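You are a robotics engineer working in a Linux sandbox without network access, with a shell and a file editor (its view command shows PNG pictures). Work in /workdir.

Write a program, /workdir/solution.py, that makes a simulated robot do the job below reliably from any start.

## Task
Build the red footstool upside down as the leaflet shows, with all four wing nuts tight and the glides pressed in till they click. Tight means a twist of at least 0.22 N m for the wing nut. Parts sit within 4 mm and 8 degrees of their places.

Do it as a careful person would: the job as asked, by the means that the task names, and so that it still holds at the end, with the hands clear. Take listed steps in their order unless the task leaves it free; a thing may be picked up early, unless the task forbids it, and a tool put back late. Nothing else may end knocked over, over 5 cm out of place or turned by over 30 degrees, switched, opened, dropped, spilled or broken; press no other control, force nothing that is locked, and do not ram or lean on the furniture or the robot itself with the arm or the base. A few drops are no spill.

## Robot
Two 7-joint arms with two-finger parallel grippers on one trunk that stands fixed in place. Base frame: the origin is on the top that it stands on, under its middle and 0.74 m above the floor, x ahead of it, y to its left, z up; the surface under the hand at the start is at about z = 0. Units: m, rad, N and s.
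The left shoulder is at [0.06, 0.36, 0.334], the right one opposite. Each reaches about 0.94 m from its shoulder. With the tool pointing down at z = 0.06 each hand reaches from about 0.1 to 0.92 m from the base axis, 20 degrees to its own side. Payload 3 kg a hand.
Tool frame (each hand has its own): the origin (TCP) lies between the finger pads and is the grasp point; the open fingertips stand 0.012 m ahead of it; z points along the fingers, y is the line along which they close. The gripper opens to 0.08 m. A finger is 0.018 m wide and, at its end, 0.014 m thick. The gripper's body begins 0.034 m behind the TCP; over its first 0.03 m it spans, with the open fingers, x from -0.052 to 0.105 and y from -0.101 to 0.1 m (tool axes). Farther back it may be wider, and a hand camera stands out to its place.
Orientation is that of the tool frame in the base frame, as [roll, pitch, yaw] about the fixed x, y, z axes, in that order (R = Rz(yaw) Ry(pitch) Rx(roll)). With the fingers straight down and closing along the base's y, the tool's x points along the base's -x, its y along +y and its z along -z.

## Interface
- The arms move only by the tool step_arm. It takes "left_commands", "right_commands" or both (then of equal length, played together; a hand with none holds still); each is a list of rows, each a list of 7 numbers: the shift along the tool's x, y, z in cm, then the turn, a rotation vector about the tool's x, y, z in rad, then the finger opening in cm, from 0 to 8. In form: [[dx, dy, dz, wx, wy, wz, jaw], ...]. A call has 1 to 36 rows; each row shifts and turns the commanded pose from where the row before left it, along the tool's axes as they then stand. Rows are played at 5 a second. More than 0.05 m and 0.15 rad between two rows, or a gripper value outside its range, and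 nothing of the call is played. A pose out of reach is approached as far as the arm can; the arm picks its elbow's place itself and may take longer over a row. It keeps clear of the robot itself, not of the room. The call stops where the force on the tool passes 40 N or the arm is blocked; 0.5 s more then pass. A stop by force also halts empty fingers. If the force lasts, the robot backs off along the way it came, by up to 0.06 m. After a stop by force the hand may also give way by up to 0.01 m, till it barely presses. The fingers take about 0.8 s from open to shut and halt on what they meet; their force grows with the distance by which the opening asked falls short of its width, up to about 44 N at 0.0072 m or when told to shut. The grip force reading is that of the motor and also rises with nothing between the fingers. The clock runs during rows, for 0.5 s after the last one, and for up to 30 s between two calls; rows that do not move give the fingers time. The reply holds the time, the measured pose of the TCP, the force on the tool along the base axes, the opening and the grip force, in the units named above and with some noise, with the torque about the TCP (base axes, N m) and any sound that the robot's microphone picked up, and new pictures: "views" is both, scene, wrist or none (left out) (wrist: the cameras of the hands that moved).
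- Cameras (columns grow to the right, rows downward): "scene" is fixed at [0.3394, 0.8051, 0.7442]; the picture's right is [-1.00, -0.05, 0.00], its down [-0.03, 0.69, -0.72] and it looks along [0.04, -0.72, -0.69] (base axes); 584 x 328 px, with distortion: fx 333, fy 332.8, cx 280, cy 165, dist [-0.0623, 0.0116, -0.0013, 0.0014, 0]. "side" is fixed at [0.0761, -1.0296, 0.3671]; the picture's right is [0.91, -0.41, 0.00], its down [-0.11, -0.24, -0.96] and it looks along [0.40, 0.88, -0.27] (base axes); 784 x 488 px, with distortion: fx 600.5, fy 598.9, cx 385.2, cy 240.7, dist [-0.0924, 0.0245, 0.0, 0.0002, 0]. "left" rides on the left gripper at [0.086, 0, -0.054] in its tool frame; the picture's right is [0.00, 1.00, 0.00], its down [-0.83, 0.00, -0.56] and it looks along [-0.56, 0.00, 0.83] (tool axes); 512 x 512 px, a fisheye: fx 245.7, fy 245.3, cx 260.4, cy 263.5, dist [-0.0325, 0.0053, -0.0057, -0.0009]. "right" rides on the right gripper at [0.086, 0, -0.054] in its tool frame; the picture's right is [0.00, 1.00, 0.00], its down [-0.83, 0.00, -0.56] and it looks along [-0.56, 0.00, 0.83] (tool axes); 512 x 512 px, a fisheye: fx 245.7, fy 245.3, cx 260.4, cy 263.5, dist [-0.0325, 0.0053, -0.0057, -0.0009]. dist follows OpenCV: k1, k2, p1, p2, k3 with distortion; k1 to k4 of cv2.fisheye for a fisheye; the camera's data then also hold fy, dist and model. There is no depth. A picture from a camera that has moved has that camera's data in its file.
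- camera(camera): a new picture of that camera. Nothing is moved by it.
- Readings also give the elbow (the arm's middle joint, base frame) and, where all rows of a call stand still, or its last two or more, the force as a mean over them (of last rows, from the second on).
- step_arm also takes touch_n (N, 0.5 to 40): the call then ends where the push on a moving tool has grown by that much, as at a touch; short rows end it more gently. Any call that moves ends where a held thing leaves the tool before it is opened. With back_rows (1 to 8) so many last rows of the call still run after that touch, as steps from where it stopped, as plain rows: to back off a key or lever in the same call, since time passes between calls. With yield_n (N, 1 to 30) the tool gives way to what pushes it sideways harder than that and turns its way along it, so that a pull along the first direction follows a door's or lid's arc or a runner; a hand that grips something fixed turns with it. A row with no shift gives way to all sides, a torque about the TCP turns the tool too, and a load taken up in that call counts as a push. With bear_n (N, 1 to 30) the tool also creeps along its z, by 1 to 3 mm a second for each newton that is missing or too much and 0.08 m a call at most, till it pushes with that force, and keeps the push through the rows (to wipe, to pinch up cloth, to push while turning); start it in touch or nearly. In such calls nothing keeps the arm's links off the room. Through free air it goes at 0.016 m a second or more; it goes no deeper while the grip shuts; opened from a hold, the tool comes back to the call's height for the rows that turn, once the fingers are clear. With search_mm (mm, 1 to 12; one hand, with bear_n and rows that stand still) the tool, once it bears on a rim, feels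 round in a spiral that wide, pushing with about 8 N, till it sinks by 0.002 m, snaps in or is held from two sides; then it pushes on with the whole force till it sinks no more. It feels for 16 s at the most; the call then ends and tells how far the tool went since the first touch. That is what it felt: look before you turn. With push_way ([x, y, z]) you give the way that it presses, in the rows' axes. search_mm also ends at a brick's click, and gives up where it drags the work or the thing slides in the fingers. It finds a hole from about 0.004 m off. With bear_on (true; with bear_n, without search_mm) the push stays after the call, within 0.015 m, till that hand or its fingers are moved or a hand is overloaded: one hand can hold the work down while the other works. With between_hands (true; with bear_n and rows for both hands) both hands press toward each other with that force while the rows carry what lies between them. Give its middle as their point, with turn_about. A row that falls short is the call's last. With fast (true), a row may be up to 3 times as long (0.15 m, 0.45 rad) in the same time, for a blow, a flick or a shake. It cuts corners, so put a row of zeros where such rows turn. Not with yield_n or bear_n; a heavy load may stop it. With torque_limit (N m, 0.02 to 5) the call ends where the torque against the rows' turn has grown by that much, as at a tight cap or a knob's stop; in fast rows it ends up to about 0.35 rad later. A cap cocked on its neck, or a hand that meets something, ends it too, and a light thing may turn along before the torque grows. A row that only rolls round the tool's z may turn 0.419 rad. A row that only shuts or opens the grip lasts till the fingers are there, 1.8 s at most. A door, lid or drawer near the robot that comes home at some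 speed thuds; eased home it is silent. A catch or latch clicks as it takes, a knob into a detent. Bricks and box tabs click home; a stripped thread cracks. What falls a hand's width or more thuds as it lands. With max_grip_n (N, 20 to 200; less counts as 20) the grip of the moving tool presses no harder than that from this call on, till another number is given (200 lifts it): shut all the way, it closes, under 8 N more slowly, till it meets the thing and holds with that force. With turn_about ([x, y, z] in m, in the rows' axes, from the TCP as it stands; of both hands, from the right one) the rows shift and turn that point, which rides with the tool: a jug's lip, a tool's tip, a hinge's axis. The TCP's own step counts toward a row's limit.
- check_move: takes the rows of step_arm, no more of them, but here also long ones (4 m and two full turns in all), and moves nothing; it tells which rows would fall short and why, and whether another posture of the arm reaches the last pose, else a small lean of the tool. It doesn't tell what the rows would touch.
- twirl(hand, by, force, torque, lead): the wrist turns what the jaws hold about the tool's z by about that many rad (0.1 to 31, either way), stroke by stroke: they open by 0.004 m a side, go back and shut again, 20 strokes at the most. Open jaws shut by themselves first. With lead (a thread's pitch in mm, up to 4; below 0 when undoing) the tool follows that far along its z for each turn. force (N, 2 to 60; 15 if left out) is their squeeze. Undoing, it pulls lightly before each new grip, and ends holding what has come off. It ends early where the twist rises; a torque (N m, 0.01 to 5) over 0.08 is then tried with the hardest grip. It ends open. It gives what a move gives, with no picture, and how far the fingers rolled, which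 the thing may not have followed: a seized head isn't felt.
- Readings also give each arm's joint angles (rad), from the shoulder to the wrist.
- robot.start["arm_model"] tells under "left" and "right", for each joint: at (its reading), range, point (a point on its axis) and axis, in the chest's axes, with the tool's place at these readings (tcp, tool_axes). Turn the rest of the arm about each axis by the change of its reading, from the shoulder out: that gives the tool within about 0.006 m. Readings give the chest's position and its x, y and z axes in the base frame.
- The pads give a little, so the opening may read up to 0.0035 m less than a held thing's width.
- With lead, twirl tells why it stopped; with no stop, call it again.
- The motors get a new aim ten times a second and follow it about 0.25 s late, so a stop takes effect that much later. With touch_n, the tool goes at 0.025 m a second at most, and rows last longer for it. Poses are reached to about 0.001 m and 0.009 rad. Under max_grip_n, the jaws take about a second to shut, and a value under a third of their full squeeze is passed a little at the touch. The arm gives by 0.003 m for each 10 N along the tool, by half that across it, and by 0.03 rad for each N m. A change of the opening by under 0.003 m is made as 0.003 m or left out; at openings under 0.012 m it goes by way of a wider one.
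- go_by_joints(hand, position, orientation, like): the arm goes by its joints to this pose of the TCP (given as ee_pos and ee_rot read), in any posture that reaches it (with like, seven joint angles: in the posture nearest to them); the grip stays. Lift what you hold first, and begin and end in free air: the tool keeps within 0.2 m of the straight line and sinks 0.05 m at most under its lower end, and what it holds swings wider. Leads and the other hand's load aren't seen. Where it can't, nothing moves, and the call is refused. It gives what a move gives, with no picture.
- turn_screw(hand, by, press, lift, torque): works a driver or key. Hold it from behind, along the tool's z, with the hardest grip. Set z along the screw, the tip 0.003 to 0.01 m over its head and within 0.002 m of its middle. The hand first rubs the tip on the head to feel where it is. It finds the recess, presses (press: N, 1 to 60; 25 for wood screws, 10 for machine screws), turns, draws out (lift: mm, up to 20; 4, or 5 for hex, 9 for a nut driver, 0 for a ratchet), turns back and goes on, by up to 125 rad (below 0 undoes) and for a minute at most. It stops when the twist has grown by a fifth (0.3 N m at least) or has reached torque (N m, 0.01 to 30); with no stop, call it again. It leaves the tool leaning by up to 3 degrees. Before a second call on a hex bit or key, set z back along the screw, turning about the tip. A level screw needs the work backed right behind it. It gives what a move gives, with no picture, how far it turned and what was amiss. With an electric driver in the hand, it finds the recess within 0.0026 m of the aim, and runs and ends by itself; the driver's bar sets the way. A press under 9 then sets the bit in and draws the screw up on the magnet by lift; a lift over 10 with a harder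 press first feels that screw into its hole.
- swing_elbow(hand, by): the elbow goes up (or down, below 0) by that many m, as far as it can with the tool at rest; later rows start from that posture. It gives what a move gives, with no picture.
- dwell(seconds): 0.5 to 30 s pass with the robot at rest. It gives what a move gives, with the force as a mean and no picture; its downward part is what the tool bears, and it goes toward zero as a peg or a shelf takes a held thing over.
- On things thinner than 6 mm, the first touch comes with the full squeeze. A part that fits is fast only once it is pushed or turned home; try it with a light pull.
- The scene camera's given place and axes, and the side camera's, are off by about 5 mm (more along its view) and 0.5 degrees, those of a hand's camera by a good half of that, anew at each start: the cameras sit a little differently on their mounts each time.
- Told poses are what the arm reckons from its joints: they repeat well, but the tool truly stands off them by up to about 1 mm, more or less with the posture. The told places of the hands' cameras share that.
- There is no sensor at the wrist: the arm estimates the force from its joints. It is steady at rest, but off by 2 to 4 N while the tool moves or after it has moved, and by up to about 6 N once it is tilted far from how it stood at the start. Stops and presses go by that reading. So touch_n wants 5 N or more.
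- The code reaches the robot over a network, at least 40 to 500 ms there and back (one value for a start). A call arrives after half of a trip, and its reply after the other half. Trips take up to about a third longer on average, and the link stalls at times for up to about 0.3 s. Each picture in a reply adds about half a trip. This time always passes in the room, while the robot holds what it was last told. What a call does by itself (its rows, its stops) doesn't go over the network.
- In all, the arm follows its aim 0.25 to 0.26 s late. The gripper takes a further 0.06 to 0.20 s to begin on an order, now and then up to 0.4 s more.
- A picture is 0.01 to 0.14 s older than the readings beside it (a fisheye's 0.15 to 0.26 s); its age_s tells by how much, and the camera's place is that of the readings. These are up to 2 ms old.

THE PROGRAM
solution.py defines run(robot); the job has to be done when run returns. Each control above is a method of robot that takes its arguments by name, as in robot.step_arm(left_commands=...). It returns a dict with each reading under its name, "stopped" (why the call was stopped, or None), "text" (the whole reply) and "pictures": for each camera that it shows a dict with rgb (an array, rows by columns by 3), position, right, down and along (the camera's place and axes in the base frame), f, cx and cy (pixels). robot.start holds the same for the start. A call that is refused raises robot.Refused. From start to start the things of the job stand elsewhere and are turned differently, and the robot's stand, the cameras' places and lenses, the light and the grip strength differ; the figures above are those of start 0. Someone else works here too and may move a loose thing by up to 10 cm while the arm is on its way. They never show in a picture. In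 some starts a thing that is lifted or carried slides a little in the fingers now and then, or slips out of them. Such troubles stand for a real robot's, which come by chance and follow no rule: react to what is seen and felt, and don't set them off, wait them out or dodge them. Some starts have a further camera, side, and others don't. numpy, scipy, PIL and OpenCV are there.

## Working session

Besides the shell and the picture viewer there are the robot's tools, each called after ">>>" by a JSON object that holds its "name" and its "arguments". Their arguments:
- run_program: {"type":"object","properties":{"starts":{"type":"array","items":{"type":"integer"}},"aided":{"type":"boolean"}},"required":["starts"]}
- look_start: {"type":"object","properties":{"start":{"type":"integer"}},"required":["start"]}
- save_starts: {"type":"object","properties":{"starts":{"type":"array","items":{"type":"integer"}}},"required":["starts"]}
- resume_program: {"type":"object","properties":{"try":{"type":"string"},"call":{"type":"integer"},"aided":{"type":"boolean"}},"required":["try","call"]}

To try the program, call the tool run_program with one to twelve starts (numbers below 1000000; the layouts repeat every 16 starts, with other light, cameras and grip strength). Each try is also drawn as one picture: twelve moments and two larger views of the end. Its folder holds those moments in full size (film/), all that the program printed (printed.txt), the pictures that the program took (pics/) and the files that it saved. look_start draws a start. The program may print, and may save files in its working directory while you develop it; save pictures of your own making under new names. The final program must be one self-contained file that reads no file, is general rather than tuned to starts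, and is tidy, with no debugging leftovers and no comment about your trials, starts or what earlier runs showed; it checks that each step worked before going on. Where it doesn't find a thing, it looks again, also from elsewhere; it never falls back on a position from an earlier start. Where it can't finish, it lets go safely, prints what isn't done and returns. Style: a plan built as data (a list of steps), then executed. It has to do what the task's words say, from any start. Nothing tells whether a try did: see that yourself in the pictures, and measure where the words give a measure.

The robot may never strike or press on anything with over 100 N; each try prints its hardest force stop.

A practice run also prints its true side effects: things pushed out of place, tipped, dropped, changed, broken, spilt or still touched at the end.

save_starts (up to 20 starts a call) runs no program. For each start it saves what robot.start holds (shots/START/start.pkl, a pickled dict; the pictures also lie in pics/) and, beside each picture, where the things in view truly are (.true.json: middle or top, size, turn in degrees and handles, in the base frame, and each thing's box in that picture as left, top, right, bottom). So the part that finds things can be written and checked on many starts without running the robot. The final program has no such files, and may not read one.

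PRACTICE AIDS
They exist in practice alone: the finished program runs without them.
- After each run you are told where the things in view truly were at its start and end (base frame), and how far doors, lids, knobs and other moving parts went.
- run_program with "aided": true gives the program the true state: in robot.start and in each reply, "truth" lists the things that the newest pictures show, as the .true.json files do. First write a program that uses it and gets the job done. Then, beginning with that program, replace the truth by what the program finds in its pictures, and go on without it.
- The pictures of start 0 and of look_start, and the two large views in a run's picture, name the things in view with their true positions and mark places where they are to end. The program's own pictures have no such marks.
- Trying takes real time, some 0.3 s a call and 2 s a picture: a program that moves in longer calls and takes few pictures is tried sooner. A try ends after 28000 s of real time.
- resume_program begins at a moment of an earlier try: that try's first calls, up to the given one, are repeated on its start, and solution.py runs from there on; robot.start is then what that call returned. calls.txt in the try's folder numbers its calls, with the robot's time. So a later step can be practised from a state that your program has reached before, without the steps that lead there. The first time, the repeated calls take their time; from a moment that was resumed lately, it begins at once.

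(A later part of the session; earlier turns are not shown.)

```bash
cd /workdir; cat src/30_room.py src/50_arm.py
```

```text
# ---------------------------------------------------------------- clearances and paths

BASE_BALLS = np.array([(-0.08, 0, 0.03, 0.09), *((0, 0, z, 0.075) for z in (0.03, 0.07, 0.11, 0.15)), (0, 0, 0.21, 0.06)])
HAND_BALLS = np.array([(0, -0.07, -0.07, 0.05), (0, 0, -0.07, 0.055), (0, 0.07, -0.07, 0.05), (0.085, 0, -0.065, 0.03),
                       (0, -0.04, -0.01, 0.028), (0, 0.04, -0.01, 0.028)])
HAND_GEAR = Solids(hand_solids(0).pieces[2:5])  # the camera, and the box behind the fingers
OWN_MARGIN, GEAR_MARGIN = 0.02, 0.027           # the robot keeps that far from itself
FAR = 0.04                                      # clearances are told up to here
WALL, BACK_WALL = 0.86, -0.36


class Skyline:
    """A map of how high things stand, made a little too lean or too stout, for a quick first test of many tool poses."""
    CORNER, CELL, SIZE = np.array([-0.4, -1.2]), 0.004, np.array([340, 600])
    BASE = Solids([rod(194, (148, 150)), rod(170, (328, 330)), rod(200, (88, 90), at(-80))]).surface(CELL)[0]  # with the robot's margin
    MARKS = Solids(hand_solids(0).pieces[:6]).surface(0.024)[0]  # points on the hand, without its fingers

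    def __init__(self, bodies, arms, stout=False):
        points = [apply(b.T, b.shape.cloud) for b in bodies] + [self.BASE + arm.chain.shoulder * (1, 1, 0) for arm in arms]
        points, self.full = np.concatenate(points), np.zeros(self.SIZE)
        points = points[points[:, 2] < 0.6]
        np.maximum.at(self.full, self.cells(points), points[:, 2])
        self.heights = ndimage.grey_dilation(self.full, 5) if stout else ndimage.grey_erosion(ndimage.grey_closing(self.full, 3), 3)

    def cells(self, points):
        return tuple(np.moveaxis(((points[..., :2] - self.CORNER) / self.CELL).astype(int).clip(0, self.SIZE - 1), -1, 0))

    def distances(self, height):
        """A map of the distance from things that are higher than this."""
        return ndimage.distance_transform_edt(self.full < height) * self.CELL

    def clears(self, tools, fingers):
        """Which tool poses, each with the points of its fingers, stand above all things."""
        points = np.concatenate([apply(tools, self.MARKS), fingers], 1)
        return (points[..., 2] > self.heights[self.cells(points)] - 0.001).all(1)


class Room:
    """What one arm has to keep clear of, while the other stands still."""

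    def __init__(self, arm, other, bodies):
        self.chain, self.barred, self.trail = arm.chain, arm.barred, arm.trail
        clouds = [apply(b.T, b.shape.cloud) for b in bodies]
        self.bodies, self.clouds = bodies, clouds
        self.lows, self.highs = np.array([c.min(0) for c in clouds]), np.array([c.max(0) for c in clouds])
        self.tree = cKDTree(np.concatenate(clouds), balanced_tree=False)
        frames = other.chain.frames(other.q)
        bases = [BASE_BALLS[:, :3] + a.chain.shoulder * (1, 1, 0) for a in (arm, other)]
        self.balls = np.concatenate(bases + [other.chain.balls(frames), apply(frames[7], HAND_BALLS[:, :3])])
        self.radii = np.concatenate([BASE_BALLS[:, 3], BASE_BALLS[:, 3], BALL_RADIUS, HAND_BALLS[:, 3]])

    def around_tool(self, T, solids, but=(), table=0.0):
        """The clearance of solids that ride on the tool from all things but some, and from the table, eased by table."""
        corners = apply(T, solids.corners)
        low, high = corners.min(0), corners.max(0)
        least = min(FAR, low[2] + table, WALL - high[0], low[0] - BACK_WALL)
        near = np.flatnonzero(((self.lows < high + FAR) & (self.highs > low - FAR)).all(1))
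        near = [self.clouds[k] for k in near if self.bodies[k] not in but]
        return min(least, solids.nearest(apply(inv(T), np.concatenate(near)))) if near else least

    def around_arm(self, postures, hand, load=None):
        """The clearance of the links from things, and of the links, the hand and its load from the robot itself."""
        frames = self.chain.frames(postures)
        balls, tools = self.chain.balls(frames), inv(frames[:, 7])
        moving, near_end, far_end = BALL_LINK > 1, BALL_LINK < 2, BALL_LINK > 3
        things = self.tree.query(balls[:, moving], distance_upper_bound=0.07 + FAR)[0]
        x, _, z = np.moveaxis(balls[:, moving], -1, 0)
        things = np.min([things, z, WALL - x, x - BACK_WALL], 0) - BALL_RADIUS[moving]
        fixed = np.concatenate([np.broadcast_to(self.balls, (len(balls),) + self.balls.shape), balls[:, near_end]], 1)
        radii = np.concatenate([self.radii, BALL_RADIUS[near_end]])
        far = norm(balls[:, far_end, None] - fixed[:, None]) - BALL_RADIUS[far_end, None] - radii
        elbow = norm(balls[:, moving & ~far_end, None] - self.balls) - BALL_RADIUS[moving & ~far_end, None] - self.radii
        least = np.minimum(things.min(1), np.minimum(far.min((1, 2)), elbow.min((1, 2))) - OWN_MARGIN).clip(max=FAR)
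        local = apply(tools, fixed)
        rows, columns = np.nonzero(norm(local) < 0.32)
        for solids, margin in [(hand, OWN_MARGIN), (HAND_GEAR, GEAR_MARGIN)] + [(load, 0.004)] * bool(load):
            np.minimum.at(least, rows, solids.distance(local[rows, columns]) - radii[columns] - margin)
        return least

    def shaft(self, T, high, solids, but=()):
        """What the tightness of the tool's way straight down by high to T costs; at T itself it may all but touch."""
        least = FAR * (self.around_tool(T, solids, but, 0.008) > 0.0003)
        for height in np.linspace(0.006, high, int(high / 0.02) + 2):
            if least > 0.002:
                least = min(least, self.around_tool(raised(T, height), solids, but, 0.008))
        return 1.5 * max(0, 1 - least / 0.012) ** 2 if least > 0.002 else np.inf

    def along(self, q, poses, hand, load=None):
        """The arm's least clearance as it follows these tool poses from a posture; 0 where it can't follow them."""
        way, miss = self.chain.follow(q, poses)
        return self.around_arm(way, hand, load).min() if miss < 0.001 and self.chain.slack(way).min() > 0.04 else 0

    def posture(self, T, high, hand, near):
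        """The cost of the best posture from which the tool goes straight down by high to T, and that posture."""
        postures = self.chain.postures(T, 48)
        postures = postures[self.chain.slack(postures) > 0.06]
        if not len(postures):
            return np.inf, None
        costs = 0.6 * (1 - self.chain.slack(postures) / 0.5).clip(0) ** 2 + 0.1 * np.abs(postures[:, 2]) + 0.03 * norm(postures - near)
        costs += ramp(postures[:, 3], 2.7, 2.85) * ramp(np.abs(postures[:, 2]), 1.0, 1.5)  # folded and rolled over
        costs += sum(2 * np.exp(-(norm(postures - q) / 0.8) ** 2) for q in self.barred)
        order = np.argsort(costs)
        order = np.concatenate([order[:12:2], order[12::max(1, len(order) // 10)]])
        way, miss = self.chain.follow(postures[order], [raised(T, h) for h in np.linspace(0, high, 5)])
        good = (miss < 0.001) & (self.chain.slack(way).min(1) > 0.05) & (np.abs(np.diff(way, axis=1)).max((1, 2)) < 0.2 + high)
        if not good.any():
            return np.inf, None
        way, costs = way[good], costs[order][good]
        room = self.around_arm(way[:, ::2].reshape(-1, 7), hand).reshape(-1, 3).min(1)
        costs += 1.5 * (1 - room / 0.03).clip(0) ** 2 + 0.6 * (1 - self.chain.slack(way).min(1) / 0.3).clip(0) ** 2
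        costs[room < 0.002] = np.inf
        return costs.min(), way[costs.argmin(), -1]


class Passage:
    """The search for a way by the joints from one posture to another; its margins grow from what the ends allow."""
    MARGINS, GROWTH = np.array([0.015, 0.03]), np.array([0.06, 0.12])  # of the arm and of the tool

    def __init__(self, room, start, goal, hand, load, rng):
        self.room, self.chain, self.hand, self.load, self.rng = room, room.chain, hand, load, rng
        self.ends, self.solids = np.array([start, goal]), hand + load if load else hand
        self.barred = [q for q in room.barred if norm(self.ends - q).min() > 0.3]
        tools = self.chain.frames(self.ends)[:, 7]
        self.corners = apply(tools, self.solids.corners)
        self.margins = np.column_stack([room.around_arm(self.ends, hand, load), [room.around_tool(T, self.solids) for T in tools]])

    def free_share(self, a, b):
        """The share of the way from posture a to b that is free."""
        frames = self.chain.frames(np.linspace(a, b, 9))
        marks = np.concatenate([apply(frames[:, 7], self.solids.corners), frames[:, :7, :3, 3]], 1)
        shares = np.linspace(0, 1, int(norm(np.diff(marks, axis=0)).sum(0).max() / 0.015) + 3)
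        for first in range(1, len(shares), 16):
            postures = a + shares[first:first + 16, None] * (b - a)
            tools = self.chain.frames(postures)[:, 7]
            moved = norm(apply(tools, self.solids.corners)[:, None] - self.corners).max(-1)
            needs = np.minimum((self.margins - 0.002 + moved[..., None] * self.GROWTH).min(1), self.MARGINS)
            arm_room = self.room.around_arm(postures, self.hand, self.load)
            for k, (q, T, need) in enumerate(zip(postures, tools, needs)):
                if arm_room[k] < need[0] or self.room.around_tool(T, self.solids) < need[1] \
                        or any(norm(q - barred) < 0.25 for barred in self.barred):
                    return shares[first + k - 1]
        return 1.0

    def aims(self, trees):
        """Postures to head for: above the two ends and in the open, back the way the arm came, and then at random."""
        out = []
        for q, other in (self.ends, self.ends[::-1]):
            T = self.chain.frames(q)[7]
            out_front = (self.chain.shoulder * (1, 0.5, 0) + 0.45 * X - T[:3, 3]) * (1, 1, 0)
            for height, share in itertools.product((0.08, 0.17, 0.28), (0, 0.5)):
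                way = [pose((Z * height + out_front * share) * s) @ T for s in np.linspace(0.2, 1, 5)]
                out.append(self.chain.follow(q, way)[0][-1])
            out += [np.append(aim[:6], other[6]) for aim in out[-4:]]
        yield from sorted(out + [(a + b) / 2 for a, b in zip(out[:6], out[10:16])], key=lambda q: norm(self.ends - q).sum())
        yield from self.room.trail[:-9:-1]
        for _ in range(300):
            small = min(trees, key=len)
            yield small[self.rng.integers(len(small))][-1] + self.rng.normal(size=7) * 0.25
            yield self.ends[0] + self.rng.uniform(-0.3, 1.3) * (self.ends[1] - self.ends[0]) + self.rng.normal(size=7) * 0.7

    def grow(self, tree, aim):
        """Extends a tree, a list of paths from its root, towards a posture; gives the new path and whether it got there."""
        path = min(tree, key=lambda p: norm(p[-1] - aim))
        share = self.free_share(path[-1], aim)
        step = (aim - path[-1]) * (1 if share == 1 else 0.8 * share)
        if share == 1 or norm(step) > 0.05:
            tree += [path + [path[-1] + step * s] for s in (0.5, 1)]
            return tree[-1], share == 1
        return None, False

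    def shortened(self, path):
        """The path without needless corners, the other way round."""
        path = [a + s * (b - a) for a, b in zip(path, path[1:]) for s in (0, 1 / 3, 2 / 3)] + path[-1:]
        kept = [len(path) - 1]
        while kept[-1]:
            kept.append(next((k for k in range(kept[-1] - 1) if self.free_share(path[kept[-1]], path[k]) == 1), kept[-1] - 1))
        return [path[k] for k in kept]

    def in_stages(self, a, b):
        """The postures after a that lead to b in moves whose arcs are flat enough for the robot."""
        places = self.chain.frames(np.linspace(a, b, 15))[:, 7, :3, 3]
        if norm(places - np.linspace(places[0], places[-1], 15)).max() < 0.16 and places[:, 2].min() > places[[0, -1], 2].min() - 0.035:
            return [b]
        return self.in_stages(a, (a + b) / 2) + self.in_stages((a + b) / 2, b)

    def search(self):
        """The postures to go through, or None."""
        trees = [[[q]] for q in self.ends]
        if self.free_share(*self.ends) == 1:
            return self.in_stages(*self.ends)
        for aim, side in ((aim, side) for aim in self.aims(trees) for side in (0, 1)):
            one = self.grow(trees[side], aim.clip(self.chain.low + 0.06, self.chain.high - 0.06))[0]
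            other, joined = self.grow(trees[1 - side], one[-1]) if one else (None, False)
            if joined:
                path = self.shortened(self.shortened((one + other[-2::-1])[::1 - 2 * side]))
                return [q for a, b in zip(path, path[1:]) for q in self.in_stages(a, b)]
        return None


# ---------------------------------------------------------------- moving an arm

SPARE, LET_GO = 0.016, 0.008  # how much wider than a part the fingers are when they take it and when they leave it


class Trouble(Exception):
    """Something did not go as planned; the message tells what."""


class NoRoom(Trouble):
    """What was asked for is not possible as things stand; nothing has been moved."""


class Arm:
    """One arm: its readings, what it holds, and its basic moves."""

    def __init__(self, robot, hand):
        self.robot, self.hand, self.chain, self.lens = robot, hand, Chain(robot.start, hand), Lens()
        self.opening, self.held, self.in_hand = 0.08, None, np.eye(4)
        self.barred = []     # postures that it could not get to
        self.trail = []      # postures that it has gone through
        self.clicks = 0      # how many it has heard
        self.note(robot.start)
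        self.aim = self.T    # the commanded pose
        self.ceiling = 0.0   # the height from which the tool last came straight down

    def note(self, reply):
        self.q, self.T = np.array(reply[self.hand + '_joint angles']), pose(reply[self.hand + '_ee_pos'])
        self.T[:3, :3] = Rotation.from_euler('xyz', reply[self.hand + '_ee_rot']).as_matrix()
        self.width, self.force = reply[self.hand + '_gripper_width'], np.array(reply[self.hand + '_contact_force'])
        self.clicks += bool(re.search('heard.*(snap|click)', reply.get('text', '')))
        if self.held:
            self.held.T = self.T @ self.in_hand
        return reply

    @property
    def gripper(self):
        return hand_solids(max(self.width, self.opening))

    @property
    def load(self):
        return self.held and self.held.shape.solids.moved(self.in_hand)

    @property
    def solids(self):
        return self.gripper + self.load if self.held else self.gripper

    @property
    def empty(self):
        return self.width < 0.0015

    def check_hold(self):
        if self.held and self.empty:
            raise Trouble(f'the {self.held.shape.name} slipped out of the fingers')

    def play(self, poses, **options):
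        """Takes the tool through these poses, a row or more for each; the last reply tells what stopped it."""
        poses = [between(A, B, share) for A, B in zip([self.aim] + poses, poses)
                 for share in np.linspace(0, 1, int(max(np.divide(gap(A, B), (0.045, 0.14)))) + 2)[1:]]
        for k in range(0, len(poses), 36):
            line = [self.aim] + poses[k:k + 36]
            rows = [[*(step[:3, 3] * 100).tolist(), *rotvec(step).tolist(), self.opening * 100]
                    for step in inv(np.array(line[:-1])) @ line[1:]]
            wanted = {'views': options.get('views', 'none') if k + 36 >= len(poses) else 'none'}
            reply = self.note(self.robot.step_arm(**{self.hand + '_commands': rows, **options, **wanted}))
            self.aim = line[-1]
            if reply['stopped']:
                self.aim = min((between(A, B, s) for A, B in zip(line, line[1:]) for s in np.linspace(0, 1, 11)),
                               key=lambda T: np.dot(gap(T, self.T), (1, 0.05)))
                break
        if np.greater(gap(self.aim, self.T), (0.003, 0.03)).any():
            self.aim = self.T
        self.check_hold()
        return reply

    def move(self, goal, speed=0.1, **options):
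        """Takes the tool straight to the goal, easing in and out unless it feels its way."""
        far, angle = gap(self.aim, goal)
        count = int(np.ceil(max(far / speed * 5, angle / 0.085, 1)))
        shares = np.arange(1, count + 1) / count
        shares = shares if 'touch_n' in options else (shares + shares ** 2 * (3 - 2 * shares)) / 2
        return self.play([between(self.aim, goal, s) for s in shares], **options)

    def reach(self, goal, speed=0.1, **options):
        """A move through free air, which has to arrive."""
        reply = self.move(goal, speed, **options)
        if not reply['stopped'] and np.greater(gap(self.T, goal), (0.0012, 0.01)).any():
            self.aim = self.T
            reply = self.move(goal, speed, **options)
        if reply['stopped'] or np.greater(gap(self.T, goal), (0.004, 0.03)).any():
            raise Trouble(f"the {self.hand} hand {'met something' if reply['stopped'] else 'fell short'}")

    def feel(self, goal):
        """A move close to things, which has to arrive without a touch; a tilted hand reckons the force less well."""
        self.reach(goal, 0.025, touch_n=17 + 7 * float(goal[2, 2]))

    def rise(self):
        if self.ceiling > self.aim[2, 3] + 0.002:
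            self.reach(raised(self.aim, self.ceiling - self.aim[2, 3]), 0.08)

    def fingers(self, opening, force=200):
        if opening != self.opening:
            self.opening = min(float(opening), 0.08)
            self.play([self.aim], max_grip_n=force)

    def let_go(self):
        self.held = None
        self.fingers(self.width + LET_GO + 0.001)

    def swing(self, q, room):
        """Goes by the joints to a posture, or by rows where the robot won't; tells whether the arm is in that posture."""
        way = np.linspace(self.q, q, int(np.abs(q - self.q).max() / 0.05) + 2)
        *poses, T = self.chain.frames(way[1:])[:, 7]
        self.trail.append(self.q)
        try:
            reply = self.note(self.robot.go_by_joints(hand=self.hand, position=T[:3, 3].tolist(), like=q.tolist(),
                                                      orientation=Rotation.from_matrix(T[:3, :3]).as_euler('xyz').tolist()))
        except self.robot.Refused:
            followed, miss = self.chain.follow(self.q, poses + [T])
            if miss > 0.001 or self.chain.slack(followed).min() < 0.03 or room.around_arm(followed, self.gripper, self.load).min() < -0.002:
                self.barred.append(way[len(way) // 2])
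                return False
            reply = self.play(poses + [T])
        arrived = not reply['stopped'] and gap(self.T, T)[0] < 0.01
        self.aim, self.ceiling = T if arrived else self.T, self.T[2, 3]
        self.check_hold()
        if not arrived:
            self.barred.append(q)
            raise Trouble(f'the {self.hand} arm was stopped on its way')
        return self.chain.apart(self.q, q) < 0.03
```

```bash
cd /workdir; cat src/60_plan.py; cat dev/t_push.py; cat dev/both.sh; cat dev/tail.py; cat build.sh
```

```text
# ---------------------------------------------------------------- grasps, and the choice of a way to move a part

class Grasp(NamedTuple):
    T: np.ndarray   # the tool's pose in the part's frame
    width: float
    cost: float = 0.0


SIGHT = unit(np.array([0.086, 0, -0.054]))  # from the grasp point to the camera
TIPS = np.array([(-9, 0, 12), (9, 0, 12), (-9, 0, -8), (9, 0, -8)]) * MM


def grasps(rest, width, points, depths=(0,), yaws=(0, 180), steepest=70, floors=(1, 3), cost=0.0):
    """Grasps at points (x, z in mm) of a part that rests in this pose, raised to keep the fingertips over a floor."""
    out = []
    for (x, z), depth, yaw, pitch in itertools.product(points, depths, yaws, range(-steepest, steepest + 1, 10)):
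        T = hand_down(apply(rest, (x * MM, 0, z * MM)), yaw * DEG, pitch * DEG) @ at(z=-depth)
        lifts = list(dict.fromkeys(max(0, floor - apply(T, TIPS)[:, 2].min() / MM) for floor in floors))
        out += [Grasp(inv(rest) @ raised(T, lift * MM), width * MM, cost + depth / 30 + abs(lift - lifts[0]) / 10) for lift in lifts]
    return out


def along(z, *xs):
    return [(x, z) for x in sorted({s * x for x in xs for s in (-1, 1)})]


def rail_grasps(rail, xs, end):
    upright, *flat, inverted = RESTS[rail]
    return grasps(upright, RAIL, along(41, *xs), (0, 5, 10), cost=0.3) + grasps(upright, RAIL, along(30, *xs[:2])) \
        + grasps(inverted, RAIL, along(8, 0, 35)) \
        + [g for rest in flat for g in grasps(rest, RAIL_TOP, along(RAIL_TOP / 2, xs[0], end))]


def cleat_grasps(cleat, end):
    upright, *on_edge = RESTS[cleat]
    return grasps(upright, CLEAT, along(6, 0, 12, 20, 26, 32, end)) \
        + [g for rest in on_edge for g in grasps(rest, CLEAT_TOP, along(6, 0, end), (6,))]


def askew(*angles):
    return [half + s * a for a in angles for s in (-1, 1) for half in (0, 180)]


LYING = [resting(LEG, Y, 94.6) @ turned(Z, a * DEG) for a in (0, 90, 180, 270)]
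GRASPS = {
    LEG: grasps(UPRIGHT, BEAD, [(0, 152)], (0, 4), ROUND, 90) + grasps(UPRIGHT, BEAD, [(0, 169)], (0, 5), ROUND, 90, cost=0.5)
    + grasps(UPRIGHT, 27, [(0, 100)], (0, 4), ROUND, 90, cost=0.1)
    + [g for rest in LYING for g in grasps(rest, BLOCK, [(0, 45)], (6, 18), steepest=50, cost=0.5)],
    LONG_RAIL: rail_grasps(LONG_RAIL, (0, 15, 22, 28, 35), 70),
    NOTCHED_RAIL: rail_grasps(NOTCHED_RAIL, (30, 40), 40) + [  # and those with which the camera passes over a leg
        Grasp(turned(Z, half) @ hand_down((-x * MM, 0, z * MM), 0, pitch * DEG), RAIL * MM, (z - 47) / 5) for half in (0, np.pi)
        for x, z, pitch in ((45, 47, 20), (45, 49, 20), (43, 49, 17), (41, 51, 15), (41, 53, 15), (36, 54, 10))],
    LONG_CLEAT: cleat_grasps(LONG_CLEAT, 95),
    SHORT_CLEAT: cleat_grasps(SHORT_CLEAT, 65),
    NUT: grasps(UPRIGHT, 13.5, [(0, 7)]) + grasps(UPRIGHT, 13.5, [(0, 7)], yaws=askew(10, 20), cost=0.4)
    + grasps(UPRIGHT, 17, [(0, 7)], yaws=askew(33), steepest=30, cost=1.5)
    + [g for rest in RESTS[NUT] for g in grasps(rest, WINGS, [(0, 15)], yaws=(90, 270), cost=0.8)],
    GLIDE: grasps(UPRIGHT, CAP, [(0, 16)], (0, 4), steepest=90, floors=(12, 9))
    + grasps(RESTS[GLIDE][-1], CAP, [(0, 16)]) + grasps(RESTS[GLIDE][-1], STEM, [(0, 5)], floors=(11,), cost=0.3),
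}
GRASPS[GLIDE] = [g._replace(cost=g.cost + 0.8 * (g.T[2, :3] @ SIGHT) ** 8) for g in GRASPS[GLIDE]]  # it is ill seen end on
HOVER = 0.065  # a part is looked at from this far above its grasp
REGRASP = 2.5  # what it costs to set a part down on the way


@dataclass(eq=False)
class Site:
    """A pose where a part is taken or left, the height from which the hand comes, and how far the part falls by itself."""
    T: np.ndarray
    high: float = HOVER
    drop: float = 0.0
    cost: float = 0.0
    body: Body = None
    seat: object = None
    slide: np.ndarray = None   # the part is moved on from here by that much, as a rake
    result: np.ndarray = None  # and leaves the part that it pushes in this pose


class Stop(NamedTuple):
    """A site, and the posture above it from which a hand with a certain grasp comes down by high."""
    site: Site
    posture: np.ndarray
    high: float


class Move(NamedTuple):
    cost: float
    arm: Arm
    grasp: Grasp
    start: Stop
    goal: Stop


class Access:
    """What it costs each hand to come to each of some sites with each grasp: guessed at first, worked out on demand."""

    def __init__(self, planner, sites, spare):
        self.planner, self.sites, self.spare, self.stops = planner, sites, spare, {}
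        self.cost = np.stack([self.guess(site) + site.cost for site in sites], -1)
        self.open = np.ones(self.cost.shape, np.float32)

    def guess(self, site):
        T, planner = raised(site.T, site.drop), self.planner
        if site.slide is None:
            return planner.guess(T, site.body and planner.skyline)
        swings = np.where(norm(planner.levers @ T[:2, :3].T) < 0.02, 0, np.inf)
        return np.float32(swings + np.max([planner.guess(pose(site.slide * share) @ T, planner.stout_skyline) for share in (0, 0.5, 1)], 0))

    def work_out(self, a, g, s):
        planner, site, grasp = self.planner, self.sites[s], self.planner.grasps[g]
        arm, part = planner.arms[a], apply(raised(site.T, site.drop), planner.shape.cloud)
        T, opening = raised(site.T, site.drop) @ grasp.T, grasp.width + self.spare
        high = site.high - site.drop + max(0, part[:, 2].max() - T[2, 3] - 0.01) * (site.slide is None)
        hand, but = hand_solids(opening), [site.body] if site.body else planner.bodies
        key = T[:3].round(4).tobytes(), round(high, 3), opening, site.body
        if key not in planner.shafts:
            gaps = [hand.nearest(apply(inv(raised(T, h)), part)) for h in np.arange(0, high, 0.017)]
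            clear = site.slide is not None or min(gaps) > min(0.001, gaps[0] - 0.0005 if grasp is planner.present else 1)
            planner.shafts[key] = planner.rooms[arm].shaft(T, high, hand_solids(opening, grasp.width), but) if clear else np.inf
        if planner.shafts[key] == np.inf:
            self.cost[:, g, s] = np.inf
            return 1
        if (arm, key) not in planner.postures:
            planner.postures[arm, key] = planner.rooms[arm].posture(T, high, hand, arm.q)
        cost, posture = planner.postures[arm, key]
        if site.slide is not None and cost < np.inf:
            room, poses = planner.rooms[arm], [pose(site.slide * share) @ T for share in np.linspace(0, 1, 5)]
            poses, load = [raised(T, high / 2), *poses, raised(poses[-1], high)], planner.shape.solids.moved(inv(grasp.T))
            least = min(room.along(posture, poses, hand, load), *(room.around_tool(P, hand) - 0.008 for P in poses))
            cost += 2 * max(0, 1 - least / 0.02) ** 2 if least > 0.002 else np.inf
        self.cost[a, g, s] += cost + planner.shafts[key]
        self.open[a, g, s], self.stops[a, g, s] = 0, Stop(site, posture, high)
        return 5


class Planner:
    """Finds the hands and grasps that bring one of some like parts to a goal, if need be by setting it down in between."""

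    def __init__(self, rooms, active, bodies, mishaps):
        self.rooms, self.arms, self.active, self.bodies, self.mishaps = rooms, list(rooms), active, bodies, mishaps
        self.shape, self.shafts, self.postures = bodies[0].shape, {}, {}
        others = [b for b in rooms[active].bodies if b not in bodies]
        self.skyline, self.stout_skyline = Skyline(others, self.arms), Skyline(others, self.arms, stout=True)
        self.present = Grasp(inv(active.in_hand), active.width + 0.001)
        self.grasps = GRASPS[self.shape] + [self.present] * bool(active.held)
        self.tools, widths, self.costs = map(np.array, zip(*self.grasps))
        corners = {width: hand_solids(width + SPARE).corners for width in set(widths)}
        self.corners = np.float32(apply(self.tools, np.array([corners[width] for width in widths])))
        self.levers = self.shape.cloud.mean(0) - self.tools[:, :3, 3]
        self.first = Access(self, [Site(T, cost=0.3 * (1 - b.score), body=b) for b in bodies for T in twins(b)], SPARE)
        self.first.cost += [[[0.3 * (arm is not active)]] for arm in self.arms]
        if active.held:
            held = self.arms.index(active), len(self.grasps) - 1, 0
            self.first.cost[:] = np.inf
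            self.first.cost[held], self.first.open[held], self.first.stops[held] = 0, 0, None

    def guess(self, T, skyline):
        """What each grasp of a part in this pose is likely to cost each hand, among the things of a skyline if one is given."""
        tools = T @ self.tools
        tilt = np.arccos(-tools[:, 2, 2].clip(-1, 1))
        cost = 0.6 * tilt + 0.4 * tilt ** 2 + 0.15 * (tools[:, 2, 0] < -0.4) + 3 * np.abs(tools[:, 2, 1]) + 8 * norm(self.levers @ T[:2, :3].T)
        for mishap in self.mishaps:
            cost += np.exp(-(norm(tools[:, :3, 3] - mishap[:3, 3]) / 0.015) ** 2 - ((tools - mishap)[:, :3, :3] ** 2).sum((1, 2)) / 0.3)
        fine = (tilt < 1.7) & (np.abs(tools[:, 2, 1]) < 0.6)
        fine[fine] = (self.corners[fine] @ np.float32(T[2, :3])).min(1) + T[2, 3] > 0.0003
        if skyline:
            fine[fine] = skyline.clears(tools[fine], apply(T, self.corners[fine, -48:]))
        spans = np.array([norm(tools[:, :2, 3] - 0.2 * tools[:, :2, 2] - arm.chain.shoulder[:2]) for arm in self.arms])
        return np.float32(np.where(fine & (spans < 0.84), cost + np.abs(spans - 0.5) + 12 * (0.34 - spans).clip(0), np.inf))

    def ease(self):
        """What it costs at the least to take one of the parts."""
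        for _ in range(400):
            costs = self.first.cost + self.costs[:, None] + 0.35 * self.first.open
            index = np.unravel_index(costs.argmin(), costs.shape)
            if costs[index] == np.inf or not self.first.open[index]:
                return costs[index]
            self.first.work_out(*index)
        return np.inf

    def cheapest(self, moves, doubt):
        """The cheapest chain of moves as far as is known, with doubt added for each end that is only guessed."""
        reach, trail = 0.0, []
        for take, leave in moves:
            taken = take.cost + doubt * take.open + reach
            left = ((taken.min(2) + np.float32(self.costs))[..., None] + leave.cost + doubt * leave.open).reshape(-1, len(leave.sites))
            reach = left.min(0)
            trail.append((take, leave, taken, left))
        s, ends = reach.argmin(), []
        for take, leave, taken, left in trail[::-1]:
            a, g = np.unravel_index(left[:, s].argmin(), taken.shape[:2])
            ends = [(take, (a, g, taken[a, g].argmin())), (leave, (a, g, s))] + ends
            s = ends[0][1][2]
        return reach.min() + REGRASP * (len(moves) - 1), ends

    def route(self, moves, limit=np.inf):
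        """The first move of a good chain, given as pairs of accesses for taking and leaving, or None."""
        effort = 0
        while effort < 4000:
            cost, ends = self.cheapest(moves, 0.35 + effort / 400)
            guessed = [(access, index) for access, index in ends[-1:] + ends[:-1] if access.open[index]]
            if cost - len(guessed) * effort / 400 >= limit:
                return None
            if not guessed:
                (take, start), (leave, goal) = ends[:2]
                return Move(cost, self.arms[start[0]], self.grasps[start[1]], take.stops[start], leave.stops[goal])
            effort += guessed[0][0].work_out(*guessed[0][1])
        return None

    def best(self, goals, spots):
        """The first move towards one of the goals; spots gives the sites where the part may be set down."""
        last = Access(self, goals, LET_GO)
        move = self.route([(self.first, last)])
        sites = spots() if not move or move.cost > 2 * REGRASP + 1 else []
        if sites:
            down, up = Access(self, sites, LET_GO), Access(self, [Site(site.T) for site in sites], SPARE)
            move = self.route([(self.first, down), (up, last)], move.cost if move else np.inf) or move \
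                or self.route([(self.first, down), (up, down), (up, last)])
        return move
import sys; sys.path.insert(0,'/workdir/dev')
from t_plan import *
def fake(shop,log):
    def take(m):
        arm,b=m.arm,m.start.site.body; b.T=m.start.site.T
        arm.fingers(m.grasp.width+SPARE); shop.travel(arm,m.start.posture)
        arm.fingers(m.grasp.width); arm.held,arm.in_hand=b,inv(m.grasp.T); b.T=arm.T@arm.in_hand
        s=m.goal.site; log.append(f'{"aside" if s.slide is None else "rake"} {b.shape.name} {m.start.site.T[:2,3].round(2)} {describe(m)} -> {s.T[:2,3].round(2)}'+('' if s.slide is None else f' by {(s.slide[:2]*1000).round()} result {s.result[:2,3].round(2)} turn {gap(shop.now.T,s.result)[1]/DEG:.0f}')+f' t{time.time()-t0:.0f}')
        return True
    def set_down(m):
        arm=m.arm; b=arm.held; shop.travel(arm,m.goal.posture); arm.held=None; b.T=m.goal.site.T; arm.fingers(m.grasp.width+LET_GO)
    def loosen(part,old=shop.loosen):
        shop.now=part; log.append(f'loosen {part.shape.name} {part.middle[:2].round(2)}')
        try: old(part)
        except NoRoom as e: log.append(f'!!{e}'); raise
    t0=time.time()
    shop.take,shop.set_down,shop.loosen=take,set_down,loosen
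    shop.look=lambda arm:None; shop.see_held=lambda *a:1; shop.review=lambda *a:None
def move(arm,goal,*a,**k):
    q=arm.chain.follow(arm.q,[between(arm.T,goal,s) for s in (.25,.5,.75,1)])[0][-1]; c=arm.ceiling; arm.swing(q); arm.ceiling=c; return {'stopped':None}
Arm.move=move
def room_made(shop):
    log=[]; fake(shop,log)
    for _ in range(4):
        try: shop.make_room([TOP]); break
        except Trouble as e: log.append(f'!!{e}')
    return log
if __name__=='__main__':
  for n in map(int,sys.argv[1:]):
    t=time.time(); log=room_made(shop_of(n)); print(n,f'{time.time()-t:.0f}s','\n    '.join(log),flush=True)
#!/bin/bash
# both.sh script.py : runs it on the 16 layouts in two halves
cd /workdir/dev; export OMP_NUM_THREADS=1
timeout ${T:-570} python3 $1 0 1 2 3 4 5 6 7 > /tmp/a.txt 2>&1 & timeout ${T:-570} python3 $1 8 9 10 11 12 13 14 15 > /tmp/b.txt 2>&1; wait; cat /tmp/a.txt /tmp/b.txt

def run(robot):
    dev_run(robot)
#!/bin/bash
# build.sh [tail.py] : concatenates src/*.py (+ harness + tail) into solution.py ; lib.py is the same without tail
cd /workdir; cat src/*.py > dev/lib.py
if [ -n "$1" ]; then cat dev/lib.py dev/harness.py "$@" > solution.py; else cp dev/lib.py solution.py; fi
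python3 -m py_compile solution.py
```

```bash
cd /workdir; ./build.sh dev/tail.py; cd dev; export OMP_NUM_THREADS=1; (timeout 560 python3 t_push.py 6 8 10 > /tmp/a.txt 2>&1 & timeout 560 python3 t_push.py 12 15 1 3 > /tmp/b.txt 2>&1; wait; cat /tmp/a.txt /tmp/b.txt)
```

```text
6 53s loosen short cleat [ 0.22 -0.39]
    aside short cleat [ 0.22 -0.39] r5.4 x65 z16 p50 SPOT tilt0 z0 -> [ 0.46 -0.56] t2
    loosen wing nut [0.16 0.3 ]
    rake short cleat [ 0.46 -0.56] r11.9 x0 z15 p-20 d4 SPOT tilt90 z83 -> [0.17 0.32] by [-102. -110.] result [0.06 0.19] turn 0 t43
8 103s loosen wing nut [0.19 0.35]
    aside wing nut [0.22 0.4 ] l4.6 x0 z16 p50 SPOT tilt0 z0 -> [0.22 0.56] t7
    loosen wing nut [0.19 0.35]
    rake long cleat [ 0.29 -0.27] l13.2 x-95 z15 p-0 d4 SPOT tilt90 z118 -> [0.16 0.34] by [56. 11.] result [0.23 0.36] turn 0 t90
10 25s loosen short cleat [ 0.19 -0.29]
    aside notched rail [ 0.24 -0.41] r5.1 x-40 z30 p-20 SPOT tilt0 z0 -> [0.32 0.3 ] t4
    loosen short cleat [ 0.19 -0.29]
    rake long cleat [ 0.29 -0.6 ] r15.5 x-95 z14 p10 d4 SPOT tilt90 z118 -> [ 0.17 -0.19] by [  14. -144.] result [ 0.2  -0.43] turn 0 t16
12 154s loosen leg [0.44 0.16]
    aside leg [0.49 0.18] l0.4 x0 z152 p-0 SPOT tilt0 z0 -> [0.56 0.54] t2
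    loosen leg [0.44 0.16]
    !!the right arm finds no free path
    loosen leg [0.44 0.16]
    rake short cleat [ 0.01 -0.22] r13.0 x-32 z16 p50 d4 SPOT tilt90 z83 -> [0.42 0.25] by [50. -4.] result [0.49 0.24] turn 22 t50
    loosen wing nut [0.18 0.39]
    rake long rail [ 0.46 -0.31] l10.6 x0 z30 p-10 d4 SPOT tilt90 z94 -> [0.15 0.36] by [ 15. 144.] result [0.2  0.53] turn 0 t111
    loosen glide [0.18 0.27]
    rake short cleat [ 0.6 -0.4] r14.2 x-65 z16 p50 d4 SPOT tilt90 z83 -> [0.17 0.29] by [ 15. -26.] result [0.19 0.25] turn 0 t137
    loosen glide [0.19 0.25]
    aside glide [0.19 0.25] r0.9 x0 z24 p-0 SPOT tilt0 z0 -> [ 0.48 -0.5 ] t146
15 124s loosen wing nut [ 0.14 -0.25]
    aside short cleat [ 0.19 -0.43] r4.6 x65 z15 p20 SPOT tilt0 z0 -> [0.52 0.34] t47
    loosen wing nut [ 0.14 -0.25]
    rake short cleat [0.52 0.34] l13.1 x-65 z16 p-30 d4 SPOT tilt90 z83 -> [ 0.14 -0.27] by [-39.  98.] result [ 0.1  -0.15] turn 0 t97
    loosen glide [0.13 0.01]
    aside glide [0.13 0.01] l0.9 x0 z24 p-0 SPOT tilt0 z0 -> [0.6  0.46] t111
1 14s loosen short cleat [ 0.19 -0.31]
    aside short cleat [ 0.19 -0.31] l2.7 x65 z14 p10 SPOT tilt0 z0 -> [0.6  0.38] t5
3 61s loosen leg [0.5  0.02]
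    aside glide [ 0.52 -0.12] l1.2 x-0 z9 p180 SPOT tilt180 z22 -> [0.54 0.54] t3
    loosen leg [0.5  0.02]
    rake long cleat [ 0.25 -0.43] r16.0 x-95 z15 p-0 d4 SPOT tilt90 z118 -> [0.48 0.02] by [30. -0.] result [0.52 0.1 ] turn 0 t35
    loosen short cleat [ 0.05 -0.21]
    rake long cleat [ 0.6  -0.56] r10.5 x-95 z15 p20 d4 SPOT tilt90 z118 -> [ 0.07 -0.25] by [18. 73.] result [ 0.06 -0.16] turn 30 t50
```

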